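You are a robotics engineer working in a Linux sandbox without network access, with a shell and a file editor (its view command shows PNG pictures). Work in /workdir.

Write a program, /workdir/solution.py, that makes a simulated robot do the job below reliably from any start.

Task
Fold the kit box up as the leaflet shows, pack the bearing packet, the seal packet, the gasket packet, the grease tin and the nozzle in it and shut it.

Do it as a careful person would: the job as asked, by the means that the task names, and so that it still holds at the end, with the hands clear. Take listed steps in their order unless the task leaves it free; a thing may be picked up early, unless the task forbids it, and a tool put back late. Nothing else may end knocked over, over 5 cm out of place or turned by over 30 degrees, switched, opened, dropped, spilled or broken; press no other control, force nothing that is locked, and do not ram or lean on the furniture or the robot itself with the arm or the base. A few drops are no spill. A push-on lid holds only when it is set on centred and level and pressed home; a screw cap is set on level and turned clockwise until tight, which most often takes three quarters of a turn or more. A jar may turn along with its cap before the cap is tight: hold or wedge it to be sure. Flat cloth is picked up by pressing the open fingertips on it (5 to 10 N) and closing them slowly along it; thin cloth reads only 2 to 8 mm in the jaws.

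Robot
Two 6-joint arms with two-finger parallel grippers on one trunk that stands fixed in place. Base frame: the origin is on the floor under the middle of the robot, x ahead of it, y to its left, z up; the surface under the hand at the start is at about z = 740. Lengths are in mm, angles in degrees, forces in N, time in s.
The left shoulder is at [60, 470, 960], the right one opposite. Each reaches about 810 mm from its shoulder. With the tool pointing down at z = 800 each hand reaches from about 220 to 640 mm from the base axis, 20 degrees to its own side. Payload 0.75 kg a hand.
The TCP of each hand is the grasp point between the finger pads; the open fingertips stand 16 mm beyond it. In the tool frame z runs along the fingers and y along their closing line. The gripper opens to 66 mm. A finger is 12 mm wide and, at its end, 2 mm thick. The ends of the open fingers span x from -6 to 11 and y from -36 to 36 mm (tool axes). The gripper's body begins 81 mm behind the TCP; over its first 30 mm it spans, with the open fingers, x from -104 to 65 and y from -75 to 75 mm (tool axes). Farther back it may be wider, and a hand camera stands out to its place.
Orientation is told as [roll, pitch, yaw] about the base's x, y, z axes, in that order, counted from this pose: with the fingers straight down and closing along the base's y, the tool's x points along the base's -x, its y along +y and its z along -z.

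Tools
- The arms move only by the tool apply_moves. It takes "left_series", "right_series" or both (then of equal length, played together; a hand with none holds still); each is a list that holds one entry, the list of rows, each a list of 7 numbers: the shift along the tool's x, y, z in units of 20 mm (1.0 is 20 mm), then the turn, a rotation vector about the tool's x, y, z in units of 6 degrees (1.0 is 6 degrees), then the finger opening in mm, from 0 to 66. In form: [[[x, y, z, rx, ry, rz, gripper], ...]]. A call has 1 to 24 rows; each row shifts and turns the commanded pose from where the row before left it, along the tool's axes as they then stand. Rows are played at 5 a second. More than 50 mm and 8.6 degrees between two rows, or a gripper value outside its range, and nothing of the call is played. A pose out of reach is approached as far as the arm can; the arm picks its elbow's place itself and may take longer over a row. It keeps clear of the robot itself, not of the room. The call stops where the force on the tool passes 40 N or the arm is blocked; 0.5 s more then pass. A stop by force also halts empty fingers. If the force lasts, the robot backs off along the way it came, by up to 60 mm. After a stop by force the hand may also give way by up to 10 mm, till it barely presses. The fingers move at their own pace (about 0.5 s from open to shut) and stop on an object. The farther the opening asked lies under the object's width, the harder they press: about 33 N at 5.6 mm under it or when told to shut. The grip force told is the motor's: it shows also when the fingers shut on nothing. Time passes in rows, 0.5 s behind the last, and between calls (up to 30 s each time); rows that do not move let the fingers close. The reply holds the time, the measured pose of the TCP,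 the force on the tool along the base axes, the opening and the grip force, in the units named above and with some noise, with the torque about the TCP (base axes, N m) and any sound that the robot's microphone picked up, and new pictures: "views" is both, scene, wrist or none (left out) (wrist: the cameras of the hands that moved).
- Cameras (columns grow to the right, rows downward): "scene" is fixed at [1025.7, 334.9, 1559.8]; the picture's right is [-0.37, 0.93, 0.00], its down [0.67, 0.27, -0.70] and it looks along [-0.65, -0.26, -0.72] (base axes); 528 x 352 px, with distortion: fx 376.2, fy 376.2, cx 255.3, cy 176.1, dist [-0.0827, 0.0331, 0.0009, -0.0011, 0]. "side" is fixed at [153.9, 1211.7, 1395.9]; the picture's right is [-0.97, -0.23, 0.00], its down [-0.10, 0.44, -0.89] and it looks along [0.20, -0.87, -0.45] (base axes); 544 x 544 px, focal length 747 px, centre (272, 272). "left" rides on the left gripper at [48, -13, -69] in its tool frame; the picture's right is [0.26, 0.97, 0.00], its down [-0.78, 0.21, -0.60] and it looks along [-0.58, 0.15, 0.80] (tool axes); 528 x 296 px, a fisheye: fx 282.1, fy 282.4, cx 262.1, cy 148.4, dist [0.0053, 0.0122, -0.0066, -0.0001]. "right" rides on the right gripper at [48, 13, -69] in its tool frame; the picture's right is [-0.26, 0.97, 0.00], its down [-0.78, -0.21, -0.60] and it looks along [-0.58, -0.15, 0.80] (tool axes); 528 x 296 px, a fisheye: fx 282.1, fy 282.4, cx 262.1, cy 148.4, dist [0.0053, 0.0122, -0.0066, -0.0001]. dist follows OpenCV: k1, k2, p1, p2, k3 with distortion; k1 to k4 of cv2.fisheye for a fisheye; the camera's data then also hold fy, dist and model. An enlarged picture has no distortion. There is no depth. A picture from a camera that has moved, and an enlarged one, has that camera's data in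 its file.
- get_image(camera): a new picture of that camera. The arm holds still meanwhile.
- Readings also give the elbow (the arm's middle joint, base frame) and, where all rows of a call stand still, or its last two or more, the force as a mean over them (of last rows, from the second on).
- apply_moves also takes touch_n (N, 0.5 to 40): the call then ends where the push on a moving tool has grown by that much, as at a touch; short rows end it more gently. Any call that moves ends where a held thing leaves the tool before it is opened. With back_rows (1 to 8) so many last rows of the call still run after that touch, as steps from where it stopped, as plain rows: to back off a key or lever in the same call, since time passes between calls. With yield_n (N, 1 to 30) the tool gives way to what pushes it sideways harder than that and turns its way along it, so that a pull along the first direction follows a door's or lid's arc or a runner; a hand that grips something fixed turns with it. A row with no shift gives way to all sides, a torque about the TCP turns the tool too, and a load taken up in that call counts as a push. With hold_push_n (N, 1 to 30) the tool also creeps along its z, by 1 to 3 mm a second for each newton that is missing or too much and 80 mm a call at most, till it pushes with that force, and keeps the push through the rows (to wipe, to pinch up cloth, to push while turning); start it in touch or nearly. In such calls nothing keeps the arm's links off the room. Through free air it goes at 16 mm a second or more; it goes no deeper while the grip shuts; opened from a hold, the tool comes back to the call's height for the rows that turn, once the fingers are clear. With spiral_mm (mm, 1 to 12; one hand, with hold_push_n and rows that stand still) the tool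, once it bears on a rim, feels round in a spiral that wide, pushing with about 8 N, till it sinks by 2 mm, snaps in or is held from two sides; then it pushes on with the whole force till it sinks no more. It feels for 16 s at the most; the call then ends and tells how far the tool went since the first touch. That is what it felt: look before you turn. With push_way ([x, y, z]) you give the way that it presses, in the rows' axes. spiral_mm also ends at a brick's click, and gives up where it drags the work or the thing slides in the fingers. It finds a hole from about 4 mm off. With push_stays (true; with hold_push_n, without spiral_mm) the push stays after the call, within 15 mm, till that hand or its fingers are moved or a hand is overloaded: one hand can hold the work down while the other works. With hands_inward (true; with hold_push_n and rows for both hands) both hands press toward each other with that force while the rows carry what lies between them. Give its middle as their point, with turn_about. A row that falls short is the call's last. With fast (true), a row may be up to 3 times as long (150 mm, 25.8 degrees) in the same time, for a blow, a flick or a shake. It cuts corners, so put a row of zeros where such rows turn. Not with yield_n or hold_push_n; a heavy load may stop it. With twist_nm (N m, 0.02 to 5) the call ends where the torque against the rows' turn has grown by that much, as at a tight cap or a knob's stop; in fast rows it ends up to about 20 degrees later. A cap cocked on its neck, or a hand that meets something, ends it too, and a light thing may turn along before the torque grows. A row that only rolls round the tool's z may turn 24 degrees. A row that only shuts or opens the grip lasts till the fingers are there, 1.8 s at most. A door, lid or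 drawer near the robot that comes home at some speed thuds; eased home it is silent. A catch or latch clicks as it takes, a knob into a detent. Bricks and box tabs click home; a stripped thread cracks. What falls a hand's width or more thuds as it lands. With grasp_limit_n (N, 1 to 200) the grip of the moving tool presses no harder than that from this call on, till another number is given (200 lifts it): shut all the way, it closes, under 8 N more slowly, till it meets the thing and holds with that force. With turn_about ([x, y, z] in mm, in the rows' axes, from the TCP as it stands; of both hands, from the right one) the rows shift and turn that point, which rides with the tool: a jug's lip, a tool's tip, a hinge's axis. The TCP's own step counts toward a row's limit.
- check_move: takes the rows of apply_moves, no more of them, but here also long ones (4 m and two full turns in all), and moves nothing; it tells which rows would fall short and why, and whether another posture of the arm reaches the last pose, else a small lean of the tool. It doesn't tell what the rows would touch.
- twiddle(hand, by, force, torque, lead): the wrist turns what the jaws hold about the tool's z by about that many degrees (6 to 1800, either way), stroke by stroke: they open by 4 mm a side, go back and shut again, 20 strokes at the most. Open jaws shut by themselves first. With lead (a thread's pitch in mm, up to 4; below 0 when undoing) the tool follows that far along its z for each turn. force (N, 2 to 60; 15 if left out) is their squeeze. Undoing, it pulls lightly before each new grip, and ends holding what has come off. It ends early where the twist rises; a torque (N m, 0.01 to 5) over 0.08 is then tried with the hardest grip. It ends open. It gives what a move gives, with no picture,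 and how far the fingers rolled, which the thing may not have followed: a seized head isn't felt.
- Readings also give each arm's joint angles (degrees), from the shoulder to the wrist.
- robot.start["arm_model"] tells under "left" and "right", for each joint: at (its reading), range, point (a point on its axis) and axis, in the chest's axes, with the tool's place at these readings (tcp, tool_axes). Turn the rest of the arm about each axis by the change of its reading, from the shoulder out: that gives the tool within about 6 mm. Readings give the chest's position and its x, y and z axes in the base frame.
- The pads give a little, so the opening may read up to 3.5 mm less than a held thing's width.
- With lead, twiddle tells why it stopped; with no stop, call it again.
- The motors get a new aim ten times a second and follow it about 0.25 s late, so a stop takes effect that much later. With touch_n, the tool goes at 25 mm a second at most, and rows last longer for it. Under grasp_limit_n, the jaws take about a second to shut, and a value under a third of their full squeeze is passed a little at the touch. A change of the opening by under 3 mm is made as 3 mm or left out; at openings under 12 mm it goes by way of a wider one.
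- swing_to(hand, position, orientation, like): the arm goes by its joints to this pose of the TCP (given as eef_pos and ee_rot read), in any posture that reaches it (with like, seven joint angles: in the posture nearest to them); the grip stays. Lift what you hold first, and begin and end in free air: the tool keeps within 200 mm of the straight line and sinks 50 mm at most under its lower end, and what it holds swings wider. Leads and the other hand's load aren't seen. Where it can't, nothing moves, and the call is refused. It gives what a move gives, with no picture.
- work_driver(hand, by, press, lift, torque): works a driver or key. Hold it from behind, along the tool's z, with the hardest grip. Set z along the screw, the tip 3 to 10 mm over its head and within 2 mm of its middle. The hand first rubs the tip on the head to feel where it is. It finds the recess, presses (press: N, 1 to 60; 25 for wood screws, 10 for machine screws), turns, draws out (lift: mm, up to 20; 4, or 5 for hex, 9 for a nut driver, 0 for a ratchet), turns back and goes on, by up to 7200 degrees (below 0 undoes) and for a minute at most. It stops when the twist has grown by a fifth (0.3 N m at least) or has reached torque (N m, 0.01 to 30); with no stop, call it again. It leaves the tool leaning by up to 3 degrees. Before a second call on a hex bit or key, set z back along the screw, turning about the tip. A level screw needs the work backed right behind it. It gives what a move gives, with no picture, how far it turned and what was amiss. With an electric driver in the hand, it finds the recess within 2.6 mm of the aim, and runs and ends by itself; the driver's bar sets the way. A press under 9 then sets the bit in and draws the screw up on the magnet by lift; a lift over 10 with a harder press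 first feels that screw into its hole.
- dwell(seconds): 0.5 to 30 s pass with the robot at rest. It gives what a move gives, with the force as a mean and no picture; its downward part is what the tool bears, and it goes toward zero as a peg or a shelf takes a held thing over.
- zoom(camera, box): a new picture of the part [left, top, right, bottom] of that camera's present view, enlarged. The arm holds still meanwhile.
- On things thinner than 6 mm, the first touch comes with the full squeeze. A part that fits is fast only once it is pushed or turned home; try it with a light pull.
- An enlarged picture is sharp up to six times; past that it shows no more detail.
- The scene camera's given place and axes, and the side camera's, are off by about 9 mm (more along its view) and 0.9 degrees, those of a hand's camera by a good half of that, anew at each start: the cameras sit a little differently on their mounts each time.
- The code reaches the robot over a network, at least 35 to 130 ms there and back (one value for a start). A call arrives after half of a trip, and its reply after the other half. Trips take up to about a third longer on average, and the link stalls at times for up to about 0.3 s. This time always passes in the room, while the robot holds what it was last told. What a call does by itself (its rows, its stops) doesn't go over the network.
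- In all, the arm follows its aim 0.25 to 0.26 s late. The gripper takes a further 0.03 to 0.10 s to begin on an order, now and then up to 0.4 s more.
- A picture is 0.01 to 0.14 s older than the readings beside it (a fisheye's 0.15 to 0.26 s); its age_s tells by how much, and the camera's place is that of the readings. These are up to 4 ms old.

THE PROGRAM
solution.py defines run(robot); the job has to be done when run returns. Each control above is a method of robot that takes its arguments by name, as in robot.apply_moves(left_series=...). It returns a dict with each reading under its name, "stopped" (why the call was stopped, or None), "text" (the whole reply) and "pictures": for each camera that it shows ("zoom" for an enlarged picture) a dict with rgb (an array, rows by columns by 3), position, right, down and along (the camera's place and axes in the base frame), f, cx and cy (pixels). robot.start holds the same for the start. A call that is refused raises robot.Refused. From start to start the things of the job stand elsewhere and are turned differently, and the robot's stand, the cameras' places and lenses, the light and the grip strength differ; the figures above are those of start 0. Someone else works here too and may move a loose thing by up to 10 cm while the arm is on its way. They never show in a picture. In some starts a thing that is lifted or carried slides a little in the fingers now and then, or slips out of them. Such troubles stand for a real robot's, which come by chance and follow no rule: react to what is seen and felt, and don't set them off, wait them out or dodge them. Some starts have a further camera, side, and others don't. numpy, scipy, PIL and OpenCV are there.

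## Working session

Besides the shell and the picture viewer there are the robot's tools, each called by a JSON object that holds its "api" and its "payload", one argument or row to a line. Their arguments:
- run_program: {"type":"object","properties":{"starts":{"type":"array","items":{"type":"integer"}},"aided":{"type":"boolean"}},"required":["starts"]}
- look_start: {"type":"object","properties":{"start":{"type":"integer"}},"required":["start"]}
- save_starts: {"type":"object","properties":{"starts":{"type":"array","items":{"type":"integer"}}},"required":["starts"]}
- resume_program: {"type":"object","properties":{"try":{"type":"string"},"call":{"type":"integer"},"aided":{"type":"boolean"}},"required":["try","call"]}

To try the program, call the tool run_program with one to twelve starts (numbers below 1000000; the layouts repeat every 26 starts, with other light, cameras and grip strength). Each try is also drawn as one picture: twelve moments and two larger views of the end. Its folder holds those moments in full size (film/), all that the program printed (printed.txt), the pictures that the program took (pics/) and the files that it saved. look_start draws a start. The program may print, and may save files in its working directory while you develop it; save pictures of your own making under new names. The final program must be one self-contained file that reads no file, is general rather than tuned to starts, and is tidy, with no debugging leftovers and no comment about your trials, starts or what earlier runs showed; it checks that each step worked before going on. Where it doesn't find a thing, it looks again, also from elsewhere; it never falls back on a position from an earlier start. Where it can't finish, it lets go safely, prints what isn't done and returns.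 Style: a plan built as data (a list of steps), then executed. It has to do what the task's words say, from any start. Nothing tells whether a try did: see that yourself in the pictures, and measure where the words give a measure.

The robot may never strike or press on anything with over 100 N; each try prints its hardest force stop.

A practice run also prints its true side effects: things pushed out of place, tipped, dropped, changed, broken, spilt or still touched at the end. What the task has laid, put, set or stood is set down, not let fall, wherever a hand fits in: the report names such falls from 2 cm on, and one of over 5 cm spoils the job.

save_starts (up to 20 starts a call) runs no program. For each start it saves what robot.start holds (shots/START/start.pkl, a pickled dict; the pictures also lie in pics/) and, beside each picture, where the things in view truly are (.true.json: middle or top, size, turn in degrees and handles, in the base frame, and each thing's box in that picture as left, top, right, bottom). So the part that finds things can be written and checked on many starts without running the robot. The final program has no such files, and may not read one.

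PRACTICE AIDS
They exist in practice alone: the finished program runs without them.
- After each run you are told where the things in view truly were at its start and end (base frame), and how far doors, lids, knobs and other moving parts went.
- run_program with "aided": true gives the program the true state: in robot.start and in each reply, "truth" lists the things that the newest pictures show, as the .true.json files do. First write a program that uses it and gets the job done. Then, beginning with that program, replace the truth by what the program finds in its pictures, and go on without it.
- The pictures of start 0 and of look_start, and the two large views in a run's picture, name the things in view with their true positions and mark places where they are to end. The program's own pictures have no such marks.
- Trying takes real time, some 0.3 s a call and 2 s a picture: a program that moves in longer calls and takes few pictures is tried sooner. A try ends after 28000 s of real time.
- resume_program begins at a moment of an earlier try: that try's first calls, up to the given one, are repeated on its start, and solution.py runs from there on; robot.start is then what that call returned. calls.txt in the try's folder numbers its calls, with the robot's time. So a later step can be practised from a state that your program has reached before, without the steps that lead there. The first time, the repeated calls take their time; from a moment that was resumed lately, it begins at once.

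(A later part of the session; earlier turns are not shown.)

```bash
cd /workdir; cat dev/vision.py dev/calib.py dev/build.sh
```

```text
# ---------------------------------------------------------------- cameras

class View:
    """A picture with its camera's lens and pose."""

    def __init__(self, picture, pose=None):
        self.rgb = picture["rgb"]
        self.lens = {key: picture.get(key) for key in ("f", "fy", "cx", "cy", "dist", "model")}
        self.pose = pose or Pose(picture["position"], np.column_stack([picture[k] for k in ("right", "down", "along")]))

    def project(self, points, pose=None):
        pose, lens = pose or self.pose, self.lens
        x, y, z = np.moveaxis((points - pose.p) @ pose.R, -1, 0)
        k = lens["dist"]
        if lens["model"] == "fisheye":
            radius = np.hypot(x, y) + 1e-9
            angle = np.minimum(np.arctan2(radius, z), 1.6)
            scale = angle * (1 + k[0] * angle**2 + k[1] * angle**4 + k[2] * angle**6 + k[3] * angle**8) / radius
            x, y = x * scale, y * scale
        else:
            x, y = x / np.maximum(z, 1), y / np.maximum(z, 1)
            if k is not None:
                r2 = np.minimum(x * x + y * y, 2)
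                scale = 1 + k[0] * r2 + k[1] * r2**2 + k[4] * r2**3
                x, y = (x * scale + 2 * k[2] * x * y + k[3] * (r2 + 2 * x * x),
                        y * scale + k[2] * (r2 + 2 * y * y) + 2 * k[3] * x * y)
        return np.stack([lens["cx"] + lens["f"] * x, lens["cy"] + (lens["fy"] or lens["f"]) * y], -1)


def sample(image, pixels, outside=None):
    """The image's values at an array of pixels."""
    grid = np.clip(pixels, -1e4, 1e4).astype("f4").reshape(len(pixels), -1, 2)
    border = {"borderMode": cv2.BORDER_REPLICATE} if outside is None else {"borderValue": (outside,) * 3}
    return cv2.remap(image, grid, None, cv2.INTER_LINEAR, **border).reshape(pixels.shape[:-1] + image.shape[2:])


def peaks(response, offsets, reach):
    """For each row of edge responses the offset and the height of its best peak, near ones preferred."""
    k = np.clip(np.argmax(response * np.exp(-0.5 * (offsets / reach) ** 2), 1), 1, len(offsets) - 2)
    before, at, after = (response[np.arange(len(k)), k + d] for d in (-1, 0, 1))
    shift = np.clip(0.5 * (before - after) / np.minimum(before - 2 * at + after, -1e-6), -1, 1)
    return offsets[k] + shift * (offsets[1] - offsets[0]), at * (before > 0) * (after > 0)


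def normals(view, points, ahead, pose):
    """Pixels of edge points, and the unit normals there (to the right of the way ahead)."""
    pixels = view.project(points, pose)
    way = view.project(ahead, pose) - pixels
    way /= np.linalg.norm(way, axis=1, keepdims=True) + 1e-9
    return pixels, np.column_stack([-way[:, 1], way[:, 0]])


def refine(error, start, prior, weights, scale, steps):
    """Robust Gauss-Newton from 'start' with the prior information 'prior' about zero; gives the data's information too."""
    x = start
    for _ in range(3):
        miss = error(x)
        slopes = np.column_stack([(error(x + e) - miss) / e.sum() for e in np.diag(steps)])
        weight = weights / (1 + (miss / scale) ** 2) / scale**2
        information = slopes.T @ (slopes * weight[:, None])
        x = x - np.linalg.solve(information + prior, slopes.T @ (weight * miss) + prior @ x)
    return x, information, error(x)


def finger_edges(width):
    """Points along the fingertips' outline in the tool frame, and points a little farther along it."""
    points, ahead = [], []
    for s in (-1, 1):
        y = s * (width / 2 - 0.15)
        for a, b, count in (((14.1, y + s * 15.25, -14), (8.15, y + s * 2, 16), 14), ((8.15, y, 16), (-1.6, y, 16), 5),
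                            ((-1.6, y, 16), (-16.2, y + s * 4.1, -24), 12)):
            way = vec(*b) - a
            points += [a + way * share for share in np.linspace(0.12, 0.88, count)]
            ahead += [p + 0.01 * s * way for p in points[-count:]]
    return np.array(points), np.array(ahead)


def fit_fingers(view, mount, width):
    """The camera's offset from 'mount' that lays the fingertips' outline on the picture, with its information."""
    points, ahead = finger_edges(width)
    light = cv2.GaussianBlur(view.rgb.max(2).astype("f4"), (0, 0), 0.8)
    soft = cv2.GaussianBlur(np.minimum(light, 130), (0, 0), 2.5)
    tries = [np.r_[mount.R @ (a, b, c), 0, 0, 0] for a in np.arange(-12, 13, 2.0) for b in np.arange(-12, 13, 2.0)
             for c in np.arange(-28, 29, 4.0)]

    def contrast(x):
        pixels, normal = normals(view, points, ahead, mount.nudged(x))
        return np.mean(sample(soft, pixels + 3 * normal) - sample(soft, pixels - 3 * normal))

    x = max(tries, key=contrast)
    prior = np.diag(vec(15, 15, 15, 0.6, 0.6, 0.6) ** -2)
    for reach in (12, 6, 3, 3):
        pixels, normal = normals(view, points, ahead, mount.nudged(x))
        offsets = np.arange(-reach, reach + 0.1, 0.5)
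        profile = sample(light, pixels[:, None] + offsets[:, None] * normal[:, None])
        shift, height = peaks(ndimage.gaussian_filter1d(profile, 2, axis=1, order=1), offsets, reach)
        found = pixels + shift[:, None] * normal
        x, information, miss = refine(lambda y: np.sum((view.project(points, mount.nudged(y)) - found) * normal, 1),
                                      x, prior, height > 4, reach / 4, [0.05] * 6)
    return x, information, np.mean((np.abs(miss) < 1) & (height > 4))


# ---------------------------------------------------------------- the flat blank

OUTLINE = [[(0, 180), (30, 180), (32, 183), (63, 183), (65, 180), (80.7, 180), (83, 135.3), (83, 128.5), (87.7, 128.5)],
           [(89.6, 128.5), (89.6, 137.7), (121.5, 137.7), (131.5, 118), (131.5, 78.5), (133.2, 78.5), (133.2, -78.7), (131.5, -78.7),
            (131.5, -113), (121.5, -132.7), (89.6, -132.7)],
           [(90, -137), (100.5, -146.5), (111, -160), (121, -178), (121, -260.6), (82.3, -275.3), (82.3, -282.6),
            (77, -282.6), (65.7, -321.5), (0, -321.5)]]
CUTS = [[(87.7, 128.5), (87.7, 84)], [(89.6, 84), (89.6, 128.5)], [(89.6, -132.7), (89.6, -84)], [(86.5, -84), (86.5, -129)],
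        [(29.2, 72.5), (65.8, 72.5), (65.8, 77.2), (29.2, 77.2), (29.2, 72.5)]]


def blank_edges(lines):
    points, ahead = [], []
    for line in lines:
        for a, b in zip(line, line[1:]):
            way = vec(*b, 3) - vec(*a, 3)
            count = int(np.linalg.norm(way) / 4)
            for share in (np.arange(count) + 0.5) / max(count, 1):
                p = vec(*a, 3) + way * share
                points += [p, p * (-1, 1, 1)]
                ahead += [p - 0.5 * unit(way), (p + 0.5 * unit(way)) * (-1, 1, 1)]
    return np.array(points), np.array(ahead)


def dark_mask(rgb):
    dark = (cv2.GaussianBlur(rgb.max(2), (0, 0), 1) < 55).astype("u1")
    return cv2.dilate(cv2.morphologyEx(dark, cv2.MORPH_OPEN, np.ones((7, 7), "u1")), np.ones((9, 9), "u1"))


def fit_blank(view, camera, doubt):
    """The camera's pose in the flat blank's frame, starting from 'camera', with its information and the edge points found."""
    brown = cv2.GaussianBlur(view.rgb[..., 0].astype("f4") - view.rgb[..., 2], (0, 0), 0.7)
    brown /= np.percentile(brown, 92)
    hidden = dark_mask(view.rgb).astype("f4")
    x, prior = np.zeros(6), np.diag(doubt**-2.0)
    for reach, blur in ((50, 3), (35, 3), (20, 2), (12, 1.5), (8, 1), (4, 0.7), (3, 0.7), (3, 0.7)):
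        points, ahead = blank_edges(OUTLINE + (CUTS if reach < 10 else []))
        pixels, normal = normals(view, points, ahead, camera.nudged(x))
        offsets = np.arange(-reach, reach + 0.1, 0.5)
        grid = pixels[:, None] + offsets[:, None] * normal[:, None]
        response = -5 * blur * ndimage.gaussian_filter1d(sample(brown, grid), 2 * blur, axis=1, order=1)
        shift, height = peaks(response * (sample(hidden, grid, 1) == 0), offsets, reach)
        found = pixels + shift[:, None] * normal
        x, information, miss = refine(lambda y: np.sum((view.project(points, camera.nudged(y)) - found) * normal, 1),
                                      x, prior, height > 0.25, reach / 4, [0.05] * 6)
    good = (height > 0.25) & (np.abs(miss) < 1.2)
    return camera.nudged(x), information, good.sum(), good.sum() / max(1, np.sum(sample(hidden, pixels, 1) == 0))


def find_blank(views):
    """The flat blank's place and turn from fixed cameras, and how well its shape fits there."""
    step = 3.0
    xs, ys = np.meshgrid(np.arange(0, 950, step), np.arange(-700, 700, step), indexing="ij")
    votes = 0
    for view in views:
        top = sample(view.rgb, view.project(np.dstack([xs, ys, xs * 0 + BENCH_Z + 2])), 0).astype("f4")
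        red, green, blue = np.moveaxis(top, -1, 0)
        votes = votes + 1.0 * ((red > 1.05 * green) & (red > 1.3 * blue) & (red > 70)) - 1.0 * ((green > 1.08 * red) & (green > 60))
    half = np.array(sum(OUTLINE, []), float)
    shape = np.vstack([half, half[::-1] * (-1, 1)]) + (0, 70)
    best = (-1,)
    for yaw in range(-180, 180, 3):
        inside = np.zeros((201, 201), "u1")
        cv2.fillPoly(inside, [np.round((shape @ turn(EZ, yaw)[:2, :2].T)[:, ::-1] / step * 8 + 800).astype("i4")], 1, shift=3)
        rim = cv2.dilate(inside, np.ones((13, 13), "u1")) - inside
        kernel = inside.astype("f4") - rim
        score = cv2.filter2D(votes.astype("f4"), -1, kernel, borderType=cv2.BORDER_CONSTANT) / np.abs(kernel).sum()
        i, j = np.unravel_index(np.argmax(score), score.shape)
        if score[i, j] > best[0]:
            best = (score[i, j], vec(xs[i, j], ys[i, j], 0) + turn(EZ, yaw) @ vec(0, 70, 0), yaw)
    return vec(best[1][0], best[1][1], best[2]), best[0] / len(views)


# ---------------------------------------------------------------- calibration

ERROR_DOUBT = vec(1.2, 1, 1, 3, 2.5, 4, 10, 10, 10, 0.6, 0.6, 0.6, 0.08, 0.1, 0.15, 0.2, 0.2, 0.3)
ERROR_MEAN = np.r_[np.zeros(12), 0.06, 0.03, 0.1, 0.12, 0.1, 0.35]
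LOOK_SLOP = vec(0.8, 0.8, 0.8, 0.2, 0.2, 0.2)


def whitener(information, slop):
    return np.linalg.cholesky(np.linalg.inv(np.linalg.inv(information + 1e-4 * np.eye(len(slop))) + np.diag(slop**2))).T


def solve_errors(arms, place, looks, fingers):
    """Both arms' joint offsets, camera mounts and play, and the blank's place, from all looks at the blank so far."""
    def misses(x):
        errors = dict(zip(arms, x[3:].reshape(2, 18)))
        parts = [(x[:3] - place) / (40, 40, 10)] + [(errors[arm] - ERROR_MEAN) / ERROR_DOUBT for arm in arms]
        parts += [white @ (errors[arm][6:12] - offset) for arm, offset, white in fingers]
        from_bench = on_bench(*x[:3]).inverse()
        for arm, reading, side, camera, white in looks:
            e = errors[arm]
            parts.append(white @ (from_bench * forward(arm.name, reading + e[:6] - e[12:] * side) * arm.mount(e)).minus(camera))
        return np.concatenate(parts)

    fit = least_squares(misses, np.r_[place, arms[0].errors, arms[1].errors], loss="soft_l1", f_scale=2, max_nfev=8)
    for arm, errors in zip(arms, fit.x[3:].reshape(2, 18)):
        arm.errors = errors
    return fit.x[:3], fit.fun[-6 * len(looks):].reshape(-1, 6)


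def rest_pose(arm):
    return Pose([290, 400 * arm.sign, 960], DOWN)


def look_pose(arm, point, distance, heading, slant, roll=0.0):
    """A tool pose whose camera sees 'point' above the fingertips, from 'distance' away."""
    R = turn(EZ, heading) @ turn(EY, slant) @ turn(EX, roll) @ DOWN
    mount = arm.mount()
    return Pose(point - R @ (mount.p + distance * mount.R @ unit(vec(0, -0.1, 1))), R)


CALIBRATION_LOOKS = [(0, 0, 300, 0), (-55, -10, 260, 12), (-110, -5, 240, -10), (-150, -25, 230, 15), (-60, -25, 215, -20),
                     (20, -15, 230, 10)]


def calibrate(rig):
    for arm in rig.arms:
        rig.swing(arm, rest_pose(arm))
    place, score = find_blank([View(rig.robot.get_image(camera="scene")["pictures"]["scene"])])
    log("blank", place, score)
    looks, fingers = [], []
    for arm in rig.arms:
        for k, (heading, slant, distance, roll) in enumerate(CALIBRATION_LOOKS):
            box = on_bench(*place)
            point = max((box(vec(0, y, 0)) for y in (20, -130)), key=lambda p: p[1] * arm.sign)
            for tilt in range(0, 60, 5):
                pose = look_pose(arm, point, distance, heading * arm.sign, slant, roll * arm.sign)
                pose = pose.about(point, np.cross(EZ, unit((point - vec(60, 470 * arm.sign, 0)) * (1, 1, 0))), -tilt)
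                if arm.solve(pose, np.zeros(6)) is not None:
                    break
            rig.travel(arm, pose, 66, rest=1)
            view = View(rig.robot.get_image(camera=arm.name)["pictures"][arm.name])
            if k == 0:
                offset, information, share = fit_fingers(view, arm.mount(np.zeros(18)), arm.width)
                fingers.append((arm, offset, whitener(information, vec(0.3, 0.3, 0.3, 0.1, 0.1, 0.1))))
                arm.errors[6:12] = offset
                log("fingers", offset, share)
            doubt = vec(15, 15, 15, 4, 4, 4) / (1 + k)**0.5
            camera, information, count, share = fit_blank(view, box.inverse() * arm.pose() * arm.mount(), doubt)
            log("look", k, tilt, pose.p, count, round(share, 2), camera.minus(box.inverse() * arm.pose() * arm.mount()), "track", arm.pose().minus(pose))
            if count > 60 and share > 0.5:
                looks.append((arm, arm.reading, arm.side, camera, whitener(information, LOOK_SLOP)))
                place, misses = solve_errors(rig.arms, place, looks, fingers)
        rig.travel(arm, rest_pose(arm))
        log(arm.name, place, arm.errors.round(2).tolist(), misses.std())
    return place
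#!/bin/bash
cd /workdir; cat dev/core.py dev/box.py dev/vision.py dev/calib.py dev/fold.py dev/work.py dev/devkit.py "$@" > solution.py; python3 -m py_compile solution.py
```

```bash
cd /workdir; cat dev/fold.py dev/work.py
```

```text
# ---------------------------------------------------------------- folding a flap that lies on the bench

RECESS = 5.8
HOVER = 75.0
LEVEL = -2.7
SQUEEZES = [11, 18, 30, 24, 30, 30, 14, 30]


def rest_angle(peak):
    """The angle that a crease springs back to."""
    return 0.6 * max(peak - 12, 0)


class Straddle:
    """A hand over a crease: one fingertip presses the panel inside it, the other works the flap.

    The hand rolls about the pressing fingertip, which stands 'inside' mm from the crease."""

    def __init__(self, rig, arm, box, name, eye, along=0.0):
        self.rig, self.arm, self.eye = rig, arm, eye
        _, point, out, _ = PANELS[name]
        self.crease, self.out = box.at(*point) + along * eye, box.way(*out)
        self.width, self.angle = FLAP_WIDTH[name.split()[-1]], max(box.angles[name], 0)
        self.press = float(np.clip(25 - 11 * self.out @ unit((arm.shoulder - self.crease) * (1, 1, 0)), 17, 36 if self.angle < 3 else 26))
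        self.inside = self.roll = 0.0
        for self.slant in range(0, 25, 4):
            ends = [self.pose(LEVEL, 66).shifted(-5 * self.out), self.pose(38, 40).shifted(-(15 + self.angle / 2) * self.out)]
            if arm.strain(ends) < 0.7:
                break

    def pose(self, roll, opening, height=CARD):
        c, s = cos_sin(roll)
        tip = self.crease - self.inside * self.out + height * EZ
        along = s * self.out - c * EZ
        axes = tool_axes(along - np.tan(np.radians(self.slant)) * self.eye, self.eye)
        return placed(tip + (c * self.out + s * EZ) * opening / 2, axes, TIP + (4.8 * EX if self.slant else 0))

    def edge(self, roll, angle):
        """The flap's outer corner, across the jaws and up the fingers from the pressing fingertip."""
        (c, s), (cr, sr) = cos_sin(angle), cos_sin(roll)
        corner = vec(self.inside + self.width * c + s * CARD / 2, self.width * s - (1 + c) * CARD / 2)
        return corner @ (cr, sr), corner @ (-sr, cr)

    def opening(self, roll, angle):
        """The opening at which the outer finger holds the flap at this angle."""
        across, up = self.edge(roll, angle)
        at_edge = across - np.tan(np.radians(RECESS)) * max(up, 0)
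        if angle < roll + 80:
            return at_edge
        c, s = cos_sin(angle)
        return max(at_edge, (self.inside * s + CARD / 2 * (1 + c)) / max(cos_sin(angle - roll)[1], 0.05))

    def carried(self, roll):
        """The stage at this roll while the flap's edge doesn't slide on the finger."""
        angles = np.arange(self.angle, 110)
        angle = np.interp(self.edge(LEVEL, self.angle)[1], [self.edge(roll, a)[1] for a in angles], angles)
        return roll, self.opening(roll, angle)

    def go(self, stages, press, grip=None, lead=0.0, **options):
        """Move through (roll, opening) stages; the fingers are told 'grip', or 'lead' mm less than the opening."""
        self.roll = stages[-1][0]
        grips = [float(np.clip(opening - lead, 0, 66)) for _, opening in stages] if grip is None else grip
        track = self.rig.line(self.arm, [self.pose(*stage) for stage in stages], grips, pace=8, spin=4.5, push=-press * EZ)
        return self.rig.play({self.arm: track}, **options)

    def land(self, inside, press):
        self.inside = inside
        self.rig.travel(self.arm, self.pose(0, 66, HOVER), 66)
        self.rig.move(self.arm, self.pose(LEVEL, 66, 10), 66)
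        self.rig.settle(self.arm, 1.5)
        return self.go([(LEVEL, 66)], 0) and self.go([(LEVEL, 66)], press)

    def leave(self):
        """Ease the press, open the fingers about the pressing one, roll back and rise."""
        width = self.arm.width
        self.go([(self.roll, width)], 9, lead=1)
        self.go([(self.roll, opening) for opening in np.linspace(width, 66, int((66 - width) / 4) + 2)[1:]] + [(0, 66)], 9)
        self.rig.move(self.arm, [self.pose(0, 66), self.pose(0, 66, HOVER)], 66)

    def lift(self, squeeze):
        """Catch the edge of a low flap and roll it up as far as the arm reaches."""
        arm = self.arm
        if self.land(63 - self.opening(LEVEL, self.angle) + self.inside, self.press):
            self.go([self.carried(LEVEL)], self.press, 46, rest=5, grasp_limit_n=9)
            caught = arm.width
            self.go([self.carried(roll) for roll in np.r_[-2, -2, np.arange(-1, 16, 1.5)]], self.press, caught - 12, grasp_limit_n=squeeze)
            log("   caught", caught, arm.width, arm.squeeze)
            if arm.squeeze > 3 and not arm.lost:
                stages = [self.carried(roll) for roll in np.arange(16, 47, 2.0)]
                stages = [stage for stage in stages if arm.solve(self.pose(*stage).shifted(-12 * self.out)) is not None]
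                self.go(stages, self.press, arm.width - 16, grasp_limit_n=10)
                log("   rolled", stages[-1], arm.width, arm.squeeze, truth_now(self.rig, self.arm))
        self.leave()

    def fold(self, peak):
        """Close the fingers on a flap that stands clear of the bench till it is bent to 'peak', or as far as the jaws allow."""
        inside = min(48, 62 - self.opening(LEVEL, self.angle) + self.inside)
        peak, press = min(peak, 62 + 3 * inside), min(self.press, 22)
        if self.land(inside, press):
            way = np.linspace((LEVEL, self.angle), (LEVEL, self.angle + 22), 5)
            stages = [(roll, self.opening(roll, angle)) for roll, angle in way]
            self.go(stages, press, lead=2, rest=1, grasp_limit_n=16)
            log("   tried", self.arm.width, round(stages[-1][1], 1), self.arm.squeeze)
            if self.arm.width < stages[-1][1] + 5:
                stages = [(roll, self.opening(roll, angle)) for roll, angle in np.r_[np.linspace(way[-1], (33, peak - 22), 10)[1:], np.linspace((33, peak - 22), (29, peak), 5)[1:]]]
                self.go(stages, press, lead=6, rest=2, grasp_limit_n=30)
            else:
                self.go([self.carried(roll) for roll in np.arange(0, 45, 2.0)], press, self.arm.width - 10, grasp_limit_n=10)
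            log("   folded", round(inside), peak, self.arm.width, round(stages[-1][1], 1), self.arm.squeeze, truth_now(self.rig, self.arm))
        self.leave()


def raise_flap(job, arm, name, eye, along, peak):
    """Work a flap that lies on the bench till it rests as one does that was bent to 'peak'."""
    squeezes = iter(SQUEEZES)
    for _ in range(12):
        centre_box(job)
        hand = Straddle(job.rig, arm, job.box, name, job.box.way(*eye), along)
        if hand.angle > rest_angle(peak) - 7:
            return
        if hand.angle < 28:
            hand.lift(next(squeezes, 30) if hand.angle < 3 else 12)
        else:
            hand.fold(peak)
        job.look(arm, name)
    raise Failed(f"the {name} doesn't stay up")


# ---------------------------------------------------------------- work with both hands

def prop_pose(arm, point, lean=0.0):
    """Shut fingertips on a point, leaning away from the shoulder as far as the reach asks."""
    away = (point - arm.shoulder) * (1, 1, 0)
    c, s = cos_sin(max(lean, (np.linalg.norm(away) - 550) / 3.2))
    return placed(point, tool_axes(s * unit(away) - c * EZ, -away), TIP)


def hold_down(rig, spots, force):
    """Stand shut fingertips on {arm: pose} and press."""
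    for arm, pose in spots.items():
        rig.travel(arm, pose.shifted(HOVER * EZ), 0)
    rig.play({arm: rig.line(arm, [pose.shifted(8 * EZ)]) for arm, pose in spots.items()}, rest=1)
    for arm in spots:
        rig.settle(arm, 2)
    rig.play({arm: rig.line(arm, [pose, pose], pace=4, push=[NO_PUSH, -force * EZ]) for arm, pose in spots.items()})


def lift_off(rig, *arms):
    """Take the press off and rise."""
    rig.play({arm: rig.line(arm, [Pose(np.r_[arm.pose().p[:2], arm.target().p[2]], arm.target().R).shifted(up * EZ)
                                  for up in (0, 12, HOVER)]) for arm in arms})


def slide_blank(job, goal):
    """Slide the blank along the bench under the fingertips of both hands."""
    rig, start = job.rig, job.box.place
    step = np.r_[goal[:2] - start[:2], wrap(goal[2] - start[2])]
    count = int(max(np.linalg.norm(step[:2]), 4 * abs(step[2])) / 8) + 2
    boxes = [Box(start + step * i / count) for i in range(count + 1)]
    ways = {arm: [prop_pose(arm, box.at(0, y, CARD)) for box in boxes] for arm, y in ((job.fore, 30), (job.aft, -200))}
    hold_down(rig, {arm: way[0] for arm, way in ways.items()}, 9)
    tracks = {}
    for arm, way in ways.items():
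        pushes = [3 * unit(b(TIP) - a(TIP) + 1e-6) - 9 * EZ for a, b in zip(way, way[1:])]
        tracks[arm] = rig.line(arm, way[:1], push=pushes[0])[-1:] + [rig.line(arm, [pose], push=push)[-1] for pose, push in zip(way[1:], pushes)]
    rig.play(tracks, rest=1)
    lift_off(rig, *ways)


def centre_box(job):
    """Bring the box back to its working place if it has strayed."""
    for _ in range(4):
        if np.linalg.norm(job.box.place[:2] - job.home[:2]) < 16 and abs(wrap(job.box.place[2] - job.home[2])) < 4:
            return
        slide_blank(job, job.home)
        job.rig.travel(job.aft, rest_pose(job.aft))
        job.look(job.fore)
    raise Failed("the box doesn't slide to its working place")


def pinch_pose(frame, point, inward, eye, depth=16.0):
    """Jaws across a panel, the fingertips 'depth' inside a point of its edge; all given in the flat blank."""
    along = frame.R @ unit(vec(*inward, 0))
    return placed(frame(vec(*point, CARD / 2)) + depth * along, tool_axes(along, frame.R @ vec(*eye, 0)), TIP)


def lever_far_side(job, tilt=54):
    """Hold the far side flat and tip the blank up by the near side, which breaks the far crease."""
    rig, box, arm = job.rig, job.box, job.fore
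    grasp = pinch_pose(box.frames({"near side": max(box.angles["near side"], 75)})["near side"], (-133.2, 35), (1, -0.3), (0, 1), 24)
    rig.travel(arm, grasp.shifted(-50 * grasp.R[:, 2]), 36)
    hold_down(rig, {job.aft: prop_pose(job.aft, box.at(120, -88, CARD), 10)}, 22)
    rig.move(arm, grasp, pace=12)
    rig.move(arm, grasp, 0, rest=2, grasp_limit_n=20)
    job.state("pinched")
    arc = [grasp.about(box.at(86.5, 0, CARD / 2), np.cross(EZ, box.way(1, 0)), a) for a in np.arange(3, tilt + 1, 3)]
    rig.move(arm, arc, rest=1)
    job.state("tilted")
    rig.move(arm, arc[::-2] + [grasp])
    rig.move(arm, grasp, 36, rest=1)
    rig.move(arm, grasp.shifted(-50 * grasp.R[:, 2]))
    lift_off(rig, job.aft)


def turn_ear(job, arm, name, peak=145):
    """Pinch an ear by its top edge and swing it in about its crease, with its side upright."""
    rig, box = job.rig, job.box
    side, (x, y), (_, out), _ = PANELS[name]
    s = np.sign(x)

    def pose(side_angle, angle, eye):
        spot = box.frames({side: side_angle, name: angle})[name](vec(s * 116.5, y + out * 31, CARD / 2))
        outward = box.frames({side: 90, name: angle})[name].R @ (out * EY)
        away = unit((spot - arm.shoulder) * (1, 1, 0)) * (s > 0)
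        return placed(spot, tool_axes(0.18 * (outward @ away) * outward + 0.06 * away - EZ, eye * outward), TIP)

    eye = min((1, -1), key=lambda eye: arm.strain(pose(90, angle, eye) for angle in np.linspace(box.angles[name], peak, 15)))
    grasp = pose(max(box.angles[side], 80), box.angles[name], eye)
    rig.travel(arm, grasp.shifted(45 * EZ), 44)
    rig.move(arm, grasp, pace=12)
    rig.move(arm, grasp, 0, rest=2, grasp_limit_n=12)
    rig.move(arm, [pose(88, angle, eye) for angle in np.linspace(box.angles[name], peak, 19)[1:]], spin=8.4, rest=1)
    rig.move(arm, [pose(80, angle, eye) for angle in np.linspace(peak, rest_angle(peak), 9)[1:]], spin=8.4)
    rig.move(arm, arm.target(), 30, rest=1)
    rig.move(arm, arm.target().shifted(55 * EZ))


def lift_front_wall(job):
    """Pull the front wall up by the standing inner wall: first with the base held down beside the crease, then from farther off."""
    rig, box, arm = job.rig, job.box, job.fore

    def pose(wall, slope):
        frame = box.frames({"front wall": wall, "inner wall": slope - box.angles["wall top"] - wall})["inner wall"]
        return placed(frame(vec(0, 157, CARD / 2)), tool_axes(frame.R @ vec(wall / 200, -1, 0), box.way(-1, 0)), TIP)

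    start = box.angles["front wall"], sum(box.angles[name] for name in ("front wall", "wall top", "inner wall"))
    grasp = pose(*start)
    rig.travel(arm, grasp.shifted(-50 * grasp.R[:, 2]), 44)
    rig.move(arm, grasp, pace=12)
    if start[0] < 8:
        hold_down(rig, {job.aft: prop_pose(job.aft, box.at(0, 15, CARD), 20)}, 28)
        rig.move(arm, grasp, 0, rest=2, grasp_limit_n=30)
        way = np.linspace(start, (45, 76), 12)[1:]
        rig.move(arm, [pose(*stage) for stage in way], push=[np.interp(wall, (0, 8, 20, 40), (0, 7, 7, 2)) * EZ for wall, _ in way], rest=1)
        job.state("broken")
        start = 22, 76
        rig.move(arm, pose(*start))
        lift_off(rig, job.aft)
    hold_down(rig, {job.aft: prop_pose(job.aft, box.at(0, -110, CARD))}, 22)
    rig.move(arm, arm.target(), 0, rest=2, grasp_limit_n=20)
    rig.move(arm, [pose(*stage).shifted(-2 * EZ) for stage in np.linspace(start, (92, 114), 14)[1:]], push=box.way(0, -2), rest=1)
    job.state("up")
    rig.move(arm, [pose(*stage) for stage in np.linspace((92, 114), (48, 98), 6)[1:]])
    rig.move(arm, arm.target(), 44, rest=1)
    rig.move(arm, arm.target().shifted(-40 * arm.target().R[:, 2]))
```

```bash
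cd /workdir; cat dev/devkit.py tmp/over.py tmp/lid.py; cat tmp/dry.py; ls runs | tail -30
```

```text
# ---------------------------------------------------------------- DEV ONLY
import pickle, time, os
np.set_printoptions(precision=1, suppress=True, linewidth=220)
def log(*a):
    with open('log.txt','a') as f: print(*a,file=f)
SHORT={'left side':'LS','right side':'RS','left front ear':'LFE','right front ear':'RFE','left back ear':'LBE','right back ear':'RBE','front wall':'FW','wall top':'WT','inner wall':'IW','back wall':'BW','lid':'LID','left lid wing':'LW','right lid wing':'RW','lid flap':'FL'}
def truth_str(tr):
    o=[]
    for t in tr or []:
        if t['name']=='kit box': o.insert(0,f"box{[int(v) for v in t['centre']]} y{wrap(t['yaw']+180):.0f} t{t['tilt']}")
        elif 'now' in t and abs(t['now'])>=1: o.append(f"{SHORT[t['name'][8:]]}={t['now']:.0f}")
    return ' '.join(o[:1]+sorted(o[1:]))
class Spy:
    """wraps the robot, counts calls, keeps replies"""
    def __init__(s,robot): s.r=robot;s.start=robot.start;s.Refused=robot.Refused;s.n=0;s.calls=[];s.truth=robot.start.get('truth')
    def __getattr__(s,name):
        def f(**kw):
            r=getattr(s.r,name)(**kw);s.n+=1;s.truth=r.get('truth',s.truth)
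            s.calls.append((name,kw,{k:v for k,v in r.items() if k!='pictures'}))
            if name in('apply_moves','swing_to','dwell'):
                ex=[x for x in r['text'].split('\n') if not x.startswith(('left_','right_','chest','t:','left joints','right joints','stops so far'))]
                if ex or r['stopped']: log('   !!',s.n,*[e[:130] for e in ex])
            return r
        return f
def true_box(rig):
    t={t['name']:t for t in rig.robot.truth}['kit box'];return on_bench(t['centre'][0],t['centre'][1],t['yaw']+180)
def show(rig,arm,tag='',spot=(0,0,0),box=None):
    box=box or true_box(rig);P=arm.pose();T=arm.target();inv=box.inverse()
    log(rig.robot.n,tag,arm.name[0],'at',inv(P(spot)),'e',inv.R@(P(spot)-T(spot)),'F',inv.R@arm.force,'w',arm.width,'|',truth_str(rig.robot.truth))
def snap(rig,P,half=150,cam='scene',tag=''):
    v=View(rig.scene if cam=='scene' else rig.side);u=v.project(np.array([P]))[0];w=half*v.lens['f']/np.linalg.norm(P-v.pose.p)
    r=rig.robot.zoom(camera=cam,box=[int(u[0]-w),int(u[1]-w*.66),int(u[0]+w),int(u[1]+w*.66)])
    log(rig.robot.n,'snap',tag,truth_str(r.get('truth')))
def pic(rig,arm,tag=''):
    r=rig.robot.get_image(camera=arm.name);p=r['pictures'][arm.name]
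    log(rig.robot.n,'pic',tag,arm.name[0],truth_str(r.get('truth')))
    rig.shots.append((rig.robot.n,arm.name,p,arm.pose()*arm.mount(),arm.pose(),arm.width,r.get('truth')))
def checkpoint(rig,name,extra=None):
    rig.take(rig.robot.dwell(seconds=0.5))
    st={a.name:{k:((v.p,v.R) if isinstance(v,Pose) else v) for k,v in a.__dict__.items()} for a in rig.arms}
    pickle.dump((st,rig.scene,rig.side,rig.robot.n,extra),open(f'ck_{name}.pkl','wb'));log('CHECKPOINT',name,'call',rig.robot.n)
def restore(rig,blob):
    st,rig.scene,rig.side,rig.robot.n,extra=pickle.loads(blob)
    for a in rig.arms:
        a.lost=False;a.__dict__.update(st[a.name]);a.command=Pose(*a.command)
    return extra
def dev_rig(robot):
    rig=Rig(Spy(robot));rig.shots=[]
    rig.scene=robot.start['pictures'].get('scene');rig.side=robot.start['pictures'].get('side');return rig
def finish(rig):
    pickle.dump(rig.robot.calls,open('calls.pkl','wb'))
    pickle.dump([(n,h,p,(c.p,c.R),(t.p,t.R),w,tr) for n,h,p,c,t,w,tr in rig.shots],open('shots.pkl','wb'))
def run(robot):
    rig=dev_rig(robot)
    try: experiment(rig)
    except Exception:
        import traceback;log(traceback.format_exc())
    finish(rig)
def resume(rig,path):
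    return restore(rig,open('/workdir/runs/'+path,'rb').read())
def lean(toward,deg):
    """fingers' direction: down, pointing by deg toward a horizontal direction"""
    return unit(np.asarray(toward,float))*np.sin(np.radians(deg))-EZ*np.cos(np.radians(deg))
def ramp(rig,goals,n=3,rest=1,**kw):
    """goals {arm:(pose,grip,push)} reached together in n rows"""
    tracks={}
    for arm,(pose,grip,push) in goals.items():
        here,q=arm.target(),arm.goal;step=(pose or here).minus(here);tr=[]
        for i in range(1,n+1):
            q=arm.solve(here.nudged(step*i/n),q)
            if q is None: raise Failed('reach')
            tr.append((q,float(arm.grip+(grip-arm.grip)*i/n),arm.push+(push-arm.push)*i/n))
        tracks[arm]=tr
    return rig.play(tracks,rest,**kw)
def angle(rig,short):
    for t in rig.robot.truth:
        if 'now' in t and SHORT[t['name'][8:]]==short: return t['now']
def moved(rig,box0,true0):
    """calibrated box frame after the true box moved"""
    return box0*true0.inverse()*true_box(rig)
def truth_now(rig,arm):
    if rig.robot.truth is None: return ''
    rig.robot.get_image(camera=arm.name);return truth_str(rig.robot.truth)
def tbox(rig):
    """aided: box frame in calibrated coordinates"""
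    return rig.gauge*true_box(rig)

def own_name(n,flip):
    a,b=('far','near')[::flip];return n.replace('lid wing','wing').replace('left',a).replace('right',b)
class TrueJob:
    """aided stand-in for the tracker"""
    def __init__(s,rig,path):
        s.rig=rig;ex=resume(rig,path)
        if isinstance(ex,dict): rig.gauge=Pose(*ex['gauge']);s.box=Box(ex['place'],ex['angles'])
        else: rig.gauge=on_bench(*ex)*true_box(rig).inverse();s.box=Box(ex)
        s.fore,s.aft=rig.arms[::s.box.flip]
    def update(s):
        b=tbox(s.rig);s.box.place=vec(b.p[0],b.p[1],np.degrees(np.arctan2(b.R[1,0],b.R[0,0])))
        for t in s.rig.robot.truth:
            if 'now' in t: s.box.angles[own_name(t['name'][8:],s.box.flip)]=t['now']
    def look(s,arm,name=None,view=True):
        rig=s.rig
        if view:
            for d,sl in((290,-15),(260,-10),(230,0)):
                pose=look_pose(arm,s.box.at(0,-10 if name not in('lid','lid flap','far wing','near wing') else -170),d,-55*arm.sign,sl)
                if arm.solve(pose,np.zeros(6)) is not None: break
            rig.travel(arm,pose,66,rest=1)
        pic(rig,arm,name);s.update()
        if name and name not in [own_name(t['name'][8:],s.box.flip) for t in rig.robot.truth]: s.part(name)
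    def part(s,name):
        snap(s.rig,s.box.frames()[name](vec(*np.mean(PANELS[name][3],0),0)),45,tag=name);s.update()
    def scene(s,tag='',y=0,half=170,z=20,cam='scene'):
        snap(s.rig,s.box.at(0,y,z),half,cam=cam,tag=tag);s.update()
    def state(s,tag=''):
        r=s.rig.robot.get_image(camera='scene');s.update();inv=s.box.base().inverse()
        log(s.rig.robot.n,tag,truth_str(r['truth']),'|',*[f"{a.name[0]} {inv(a.pose()(TIP)).round().astype(int)} e{(inv.R@(a.pose()(TIP)-a.target()(TIP))).round().astype(int)} w{a.width} g{a.squeeze}" for a in (s.fore,s.aft) if a.pose().p[2]<950])
    def save(s,name): checkpoint(s.rig,name,dict(gauge=(s.rig.gauge.p,s.rig.gauge.R),place=s.box.place,angles=s.box.angles))
def over(job):
    rig,box,F=job.rig,job.box,job.fore
    ax=tool_axes(-EZ,box.way(-1,0))
    def pose(fw,wt,iw,w,r=32):
        tip=box.frames({'front wall':fw,'wall top':wt,'inner wall':iw})['inner wall'](vec(0,135.3+r,0))
        return placed(tip+box.way(0,w/2),ax,TIP),w
    a0=vec(*[box.angles[n] for n in('front wall','wall top','inner wall')],66)
    p,w=pose(*a0);rig.travel(F,p.shifted(box.way(0,25,45)),w);rig.move(F,p.shifted(box.way(0,25)))
    last=a0
    for a,push in(((84,6,72,66),(0,-1.2,-1)),((86,12,100,66),(0,0,-4)),((88,25,105,36),(0,0,-4)),((90,55,100,24),(0,0,-4))):
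        st=[pose(*v) for v in np.linspace(last,a,9)[1:]];last=a
        rig.move(F,[s[0] for s in st],[s[1] for s in st],push=box.way(*push),rest=1,grasp_limit_n=30);job.state(str(a));job.scene(y=50,half=110)
    job.save('over')
def press_ear(job, arm, name):
    """Sweep an ear on round with one finger and press it toward its side, the other finger outside that."""
    rig, box = job.rig, job.box
    side, (x, y), (_, out), _ = PANELS[name]
    s = np.sign(x)
    axes = tool_axes(box.way(0, -0.2 * out, -1), box.way(0, out))

    def stage(angle):
        c, sine = cos_sin(angle)
        opening = max(34 * sine + 9, 12.5)
        face = 88 + 30 * cos_sin(box.angles[side])[0] + 5 * sine
        return placed(box.at(s * (face - opening / 2), y + out * (34 * c + 4), 29), axes, TIP), opening

    start = box.angles[name] - 22
    pose, opening = stage(start)
    rig.travel(arm, pose.shifted(50 * EZ), opening)
    rig.move(arm, pose, pace=12)
    poses, openings = zip(*[stage(angle) for angle in np.linspace(start, 174, 13)[1:]])
    rig.move(arm, list(poses), list(openings), rest=3, grasp_limit_n=14)
    job.state("pressed")
    poses, openings = zip(*[stage(angle) for angle in np.linspace(174, 84, 7)[1:]])
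    rig.move(arm, list(poses) + [poses[-1].shifted(55 * EZ)], list(openings) + [openings[-1]])


def stand_pose(box, point, toward, tilt):
    """Shut fingertips on a point of the box, leaning toward its front (1) or back (-1), the camera on the robot's side."""
    c, s = cos_sin(tilt)
    return placed(box.at(*point), tool_axes(box.way(0, toward * s, -c), box.way(-1, 0)), TIP)


def raise_back_wall(job):
    """Hold the tray down and lift the lid by its near wing till the back wall stands and the lid's crease has given."""
    rig, box, arm = job.rig, job.box, job.aft

    def pose(wall, lid):
        frame = box.frames({'back wall': wall, 'lid': lid})['near wing']
        c, s = cos_sin(40 - 0.5 * (wall + lid))
        return placed(frame(vec(-100, -225, CARD / 2)), tool_axes(box.way(0, s, -c), box.way(0, -1)), TIP)

    hold_down(rig, {job.fore: stand_pose(box, (45, 40, CARD), -1, 20)}, 24)
    grasp = pose(0, 0)
    rig.travel(arm, grasp.shifted(-55 * grasp.R[:, 2]), 36)
    rig.move(arm, grasp, pace=12)
    rig.move(arm, grasp, 0, rest=2, grasp_limit_n=14)
    job.state('pinched')
    rig.move(arm, [pose(wall, 3) for wall in np.linspace(0, 66, 14)[1:]], push=[np.interp(i, (0, 1, 6), (1, 2.5, 0.7)) * EZ for i in range(13)], rest=1)
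    job.state('lifted')
    rig.move(arm, [pose(wall, 0) for wall in np.linspace(66, 33, 7)[1:]])
    rig.move(arm, arm.target(), 30, rest=1)
    rig.move(arm, arm.target().shifted(-55 * arm.target().R[:, 2]))
    job.state('released')
    box.angles.update({'back wall': 32, 'lid': 0})
    reach_behind(job)
    rig.move(arm, [behind_lid(box, *w) for w in np.linspace((32, 0), (90, 0), 11)[1:]], rest=1)
    job.state('up')
    rig.move(arm, [behind_lid(box, *w) for w in np.linspace((90, 0), (90, 28), 5)[1:]], push=box.way(0, 2), rest=1)
    job.state('broken')
    rig.move(arm, [behind_lid(box, *w) for w in np.r_[np.linspace((90, 28), (90, 8), 4)[1:], np.linspace((90, 8), (44, 6), 9)[1:]]])
    rig.move(arm, [arm.target().shifted(box.way(0, -25)), arm.target().shifted(box.way(0, -30, 60))])
    lift_off(rig, job.fore)


def behind_lid(box, wall, lid, off=0.0):
    """Steep shut fingers behind the lid's end, or on its top once it leans forward."""
    edge = box.frames({'back wall': wall, 'lid': lid})['lid'](vec(-25, -282.6, -2 - off))
    c, s = cos_sin(max(wall + lid, 90))
    return stand_pose(box, box.base().inverse()(edge) + 28 * vec(0, c, -s), 1, 25)


def reach_behind(job):
    rig, box = job.rig, job.box
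    pose = behind_lid(box, box.angles['back wall'], box.angles['lid'])
    rig.travel(job.aft, pose.shifted(box.way(0, -30, 90)), 0)
    rig.move(job.aft, [pose.shifted(box.way(0, -30, -5)), pose])


def shut_lid(job):
    rig, box, fore, aft = job.rig, job.box, job.fore, job.aft

    pose = lambda *a: behind_lid(box, *a)
    rest = box.angles['back wall'], box.angles['lid']
    guard = stand_pose(box, (20, 77, 51), -1, 52)
    hold_down(rig, {fore: guard}, 6)
    reach_behind(job)
    for a, b in ((rest, (88, 10)), ((88, 10), (88, 45)), ((88, 45), (88, 58))):
        rig.move(aft, [pose(*w) for w in np.linspace(a, b, 9)[1:]], rest=1)
        job.state(f'lid{b}')
    job.save('half')
    if box.angles['lid']<50: return
    rig.move(fore, [guard, guard.shifted(box.way(0, 22, 22))])
    rig.move(aft, [pose(88, lid) for lid in (62, 66, 70, 72.5)], rest=1)
    job.state('low')
    rig.move(fore, guard.shifted(box.way(0, -13, 22)), pace=5, rest=1)
    job.state('tucked')
    rig.move(aft, [pose(88, lid) for lid in (75, 78, 81)], rest=1)
    job.state('entered')
    rig.move(fore, guard.shifted(box.way(0, 40, 40)))
    job.state('clear')
    for p in (3, 12):
        rig.move(aft, pose(90, 90, -2), pace=4, push=-p * EZ, rest=2)
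        job.state(f'home{p}')
    lift_off(rig, aft)
    job.state('free')
    job.scene(y=0, z=40, half=170)
# dry run of solution.py's experiment with a kinematic mock: python3 tmp/dry.py <run> <call>
import sys,os,pickle,importlib.util,numpy as np,copy
os.makedirs('/tmp/dry',exist_ok=True);os.chdir('/tmp/dry')
if os.path.exists('log.txt'): os.remove('log.txt')
sp=importlib.util.spec_from_file_location('S','/workdir/solution.py');S=importlib.util.module_from_spec(sp);sp.loader.exec_module(S)
run,call=sys.argv[1],int(sys.argv[2])
lines=open(f'/workdir/runs/{run}/log.txt').read()
calls=pickle.load(open(f'/workdir/runs/{run}/calls.pkl','rb'))
import glob
cks=[pickle.load(open(f,'rb')) for f in glob.glob(f'/workdir/runs/{run}/ck_*.pkl')];ck=[c for c in cks if c[3]==call][0]
class Mock:
    Refused=RuntimeError
    def __init__(s):
        s.cmd={h:S.Pose(*ck[0][h]['command']) for h in('left','right')};s.w={h:ck[0][h]['width'] for h in s.cmd};s.q={}
        s.truth=[c[2]['truth'] for c in calls if c[2].get('truth')][-1];s.start=s.reply()
    def reply(s):
        r=dict(text='',stopped=None,truth=s.truth,pictures={k:ck[1] for k in('scene','left','right','zoom')})
        for h,c in s.cmd.items():
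            q=S.inverse(h,c,s.q.get(h))
            if q is None: print('MOCK: command out of reach',h,c.p.round());q=s.q[h]
            else: q=q+S.sag(q)
            s.q[h]=q;P=S.forward(h,q)
            r.update({h+'_joint angles':np.insert(q,2,0),h+'_eef_pos':P.p,h+'_ee_rot':S.Rotation.from_matrix(P.R@S.DOWN).as_euler('xyz',degrees=True),h+'_width':s.w[h],h+'_gripper_force':9,h+'_wrist_force':[0,0,0]})
        return r
    def apply_moves(s,**k):
        for h in s.cmd:
            for row in k.get(h+'_series',[[]])[0]:
                c=s.cmd[h];s.cmd[h]=S.Pose(c.p+c.R@np.array(row[:3])*20,c.R@S.turn_by(np.array(row[3:6])*6));s.w[h]=row[6];assert 0<=row[6]<=66
        return s.reply()
    def swing_to(s,hand,position,orientation,like): s.cmd[hand]=S.Pose(position,S.Rotation.from_euler('xyz',orientation,degrees=True).as_matrix()@S.DOWN);return s.reply()
    def __getattr__(s,n): return lambda **k:s.reply()
S.TrueJob.update=lambda s:None
def rf(job,arm,name,eye,along,peak):
    job.box.place=job.home+off
    h=S.Straddle(job.rig,arm,job.box,name,job.box.way(*eye),along);h.lift(11);job.box.angles[name]=40
    h=S.Straddle(job.rig,arm,job.box,name,job.box.way(*eye),along);h.fold(peak);job.box.angles[name]=65;job.look(arm,name);print(name,'slant',h.slant,'press',h.press)
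S.raise_flap=rf;off=np.array([float(v) for v in sys.argv[3:6]] or [0,0,0])
def cb(job): job.box.place=job.home+off
S.centre_box=cb
import itertools;cnt=itertools.count();rt=S.Arm.rows_to
def rows_to(s,q,*a):
    if (q[4]<14 or np.abs(q-s.goal).max()>22) and next(cnt)%12==0: print('MOCK: wrist',s.name,q.round(),S.forward(s.name,q).p.round())
    return rt(s,q,*a)
S.Arm.rows_to=rows_to
S.run(Mock())
t=open('log.txt').read();i=t.find('Traceback');print('DRY OK' if i<0 else '\n'.join(l[:150] for l in t[i:].split('\n') if not l.strip().startswith(('~','^')))[-900:])
027_start0
028_start0
029_start0
030_start0
031_start0
032_start0
033_start0
034_start0
035_start0
036_start0
037_start0
038_start0
039_start0
040_start0
041_start0
042_start0
043_start0
044_start0
045_start0
046_start0
047_start0
048_start0
049_start0
050_start0
051_start0
052_start0
053_start0
054_start0
055_start0
056_start0
```

```bash
cd /workdir; for r in 043 045 048 049 050 053; do echo "=== $r"; awk '/^def over\(job\)/{f=0} /^def experiment/{f=1} f' runs/${r}_start0/solution.py | head -50; done
```

```text
=== 043
def experiment(rig):
    job=TrueJob(rig,'035_start0/ck_sides.pkl');F,A=job.fore,job.aft;job.home=vec(392,0,0)
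    for nm,al in(('far side',45),('near side',50)):
      for k in range(3):
        centre_box(job)
        Straddle(rig,F,job.box,nm,job.box.way(0,1),al).fold(160);job.look(F)
        if job.box.angles[nm]>79: break
    centre_box(job);job.save('sides')
    hold_down(rig,{A:prop_pose(A,job.box.at(0,-170,CARD))},22)
    for nm in('near front ear','far front ear'):
        turn_ear(job,F,nm,150)
    lift_off(rig,A);rig.travel(F,rest_pose(F))
    hold_down(rig,{F:prop_pose(F,job.box.at(0,150,CARD))},22)
    for nm in('near back ear','far back ear'):
        turn_ear(job,A,nm,150)
    lift_off(rig,F);rig.travel(A,rest_pose(A));job.look(F)
    job.save('ears')
    raise_flap(job,F,'inner wall',(-1,0),0,115);job.save('iw')
    lift_front_wall(job);job.state('rest');job.save('up')
    over(job)
=== 045
def experiment(rig):
    job=TrueJob(rig,'043_start0/ck_over.pkl');F,A=job.fore,job.aft;box=job.box
    ax=tool_axes(-EZ,box.way(-1,0))
    P=lambda w,z:placed(box.at(0,83-w/2,z),ax,TIP)
    for w,z in((22,22),(16,20),(11,19),(9,18)):
        rig.move(F,P(w,z),max(w-7,0),pace=2,rest=2,grasp_limit_n=200,push=-6*EZ);job.state(f'w{w}')
    job.save('squeezed')
    rig.move(F,P(12,18),13,rest=2);job.state('eased')
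    rig.move(F,P(18,22),18,rest=2);job.state('open')
    rig.move(F,P(26,30),26,rest=2);job.state('open')
=== 048
def experiment(rig):
    job=TrueJob(rig,'047_start0/ck_ready.pkl');F,A=job.fore,job.aft;box=job.box
    top=A.target().shifted(-8*EZ)
    rig.move(A,top,push=-14*EZ,pace=3,rest=1);job.state('touch')
    rig.move(F,F.target().shifted(box.way(0,-2.5)),15,rest=2);job.state('loose')
    for p in(20,26,32):
        rig.move(A,top.shifted(-2*EZ),push=-p*EZ,pace=3,rest=3);job.state(f'P{p} F{A.force}')
        if 'click' in rig.heard: break
    job.scene(y=60,half=110,cam='scene')
    for lim in (8,14,30):
        rig.move(F,F.target(),0,rest=5,grasp_limit_n=lim,push=-2*EZ);job.state(f'sq{lim}')
        if 'click' in rig.heard: break
    rig.move(A,top.shifted(15*EZ),rest=1);job.state('off')
    rig.move(F,F.target(),24,rest=2);job.state('open')
    job.save('x')
=== 049
def experiment(rig):
    job=TrueJob(rig,'047_start0/ck_ready.pkl');F,A=job.fore,job.aft;box=job.box
    top=A.target().shifted(-8*EZ)
    rig.move(F,F.target().shifted(box.way(0,-1)),15,rest=2,grasp_limit_n=5);job.state('loose')
    rig.move(F,F.target(),0,rest=8,grasp_limit_n=5);job.state('light')
    for p in(8,14,20,26,32):
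        rig.move(A,top.shifted(-2*EZ),push=-p*EZ,pace=3,rest=3);job.state(f'P{p} F{A.force}')
        if 'click' in rig.heard: break
    if 'click' not in rig.heard:
        rig.move(F,F.target(),0,rest=5,grasp_limit_n=30);job.state(f'sq')
        rig.move(F,F.target(),14,rest=5,grasp_limit_n=5);job.state(f'loose')
    rig.move(A,top.shifted(15*EZ),rest=1);job.state('off')
    rig.move(F,F.target(),24,rest=2);job.state('open')
    job.save('x')
=== 050
def experiment(rig):
    job=TrueJob(rig,'049_start0/ck_x.pkl');F,A=job.fore,job.aft;box=job.box;job.home=vec(410,0,0)
    lift_off(rig,F,A);rig.travel(F,rest_pose(F));job.look(A,'lid');job.state('begin')
    for name,eye,peak in(('lid flap',(-1,0),160),('near wing',(0,-1),150),('far wing',(0,-1),150)):
        raise_flap(job,A,name,eye,0,peak);job.state(name);job.save(name.replace(' ','_'))
=== 053
def experiment(rig):
    job=TrueJob(rig,'050_start0/ck_near_wing.pkl');F,A=job.fore,job.aft;box=job.box;job.home=vec(410,0,0)
    n='far wing'
    Straddle(rig,A,box,n,box.way(0,-1)).lift(12);job.look(A,'lid');box.angles[n]=29
    Straddle(rig,A,box,n,box.way(0,-1)).fold(150);job.look(A,'lid');centre_box(job);box.angles[n]=70
    Straddle(rig,A,box,n,box.way(0,-1)).fold(152);job.look(A,'lid');box.angles[n]=84;centre_box(job);job.save('wings')
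    hold_down(rig,{F:stand_pose(box,(0,78,50),-1,30)},14)
    for n in('far back ear','near back ear'): press_ear(job,A,n);job.state(n)
    lift_off(rig,F);job.look(A,'lid');job.save('ears')
    raise_back_wall(job);job.state('up');job.scene(y=-80,z=60,half=220);job.save('bw')
    box.angles['back wall']=max(box.angles['back wall'],40)
    shut_lid(job)
```

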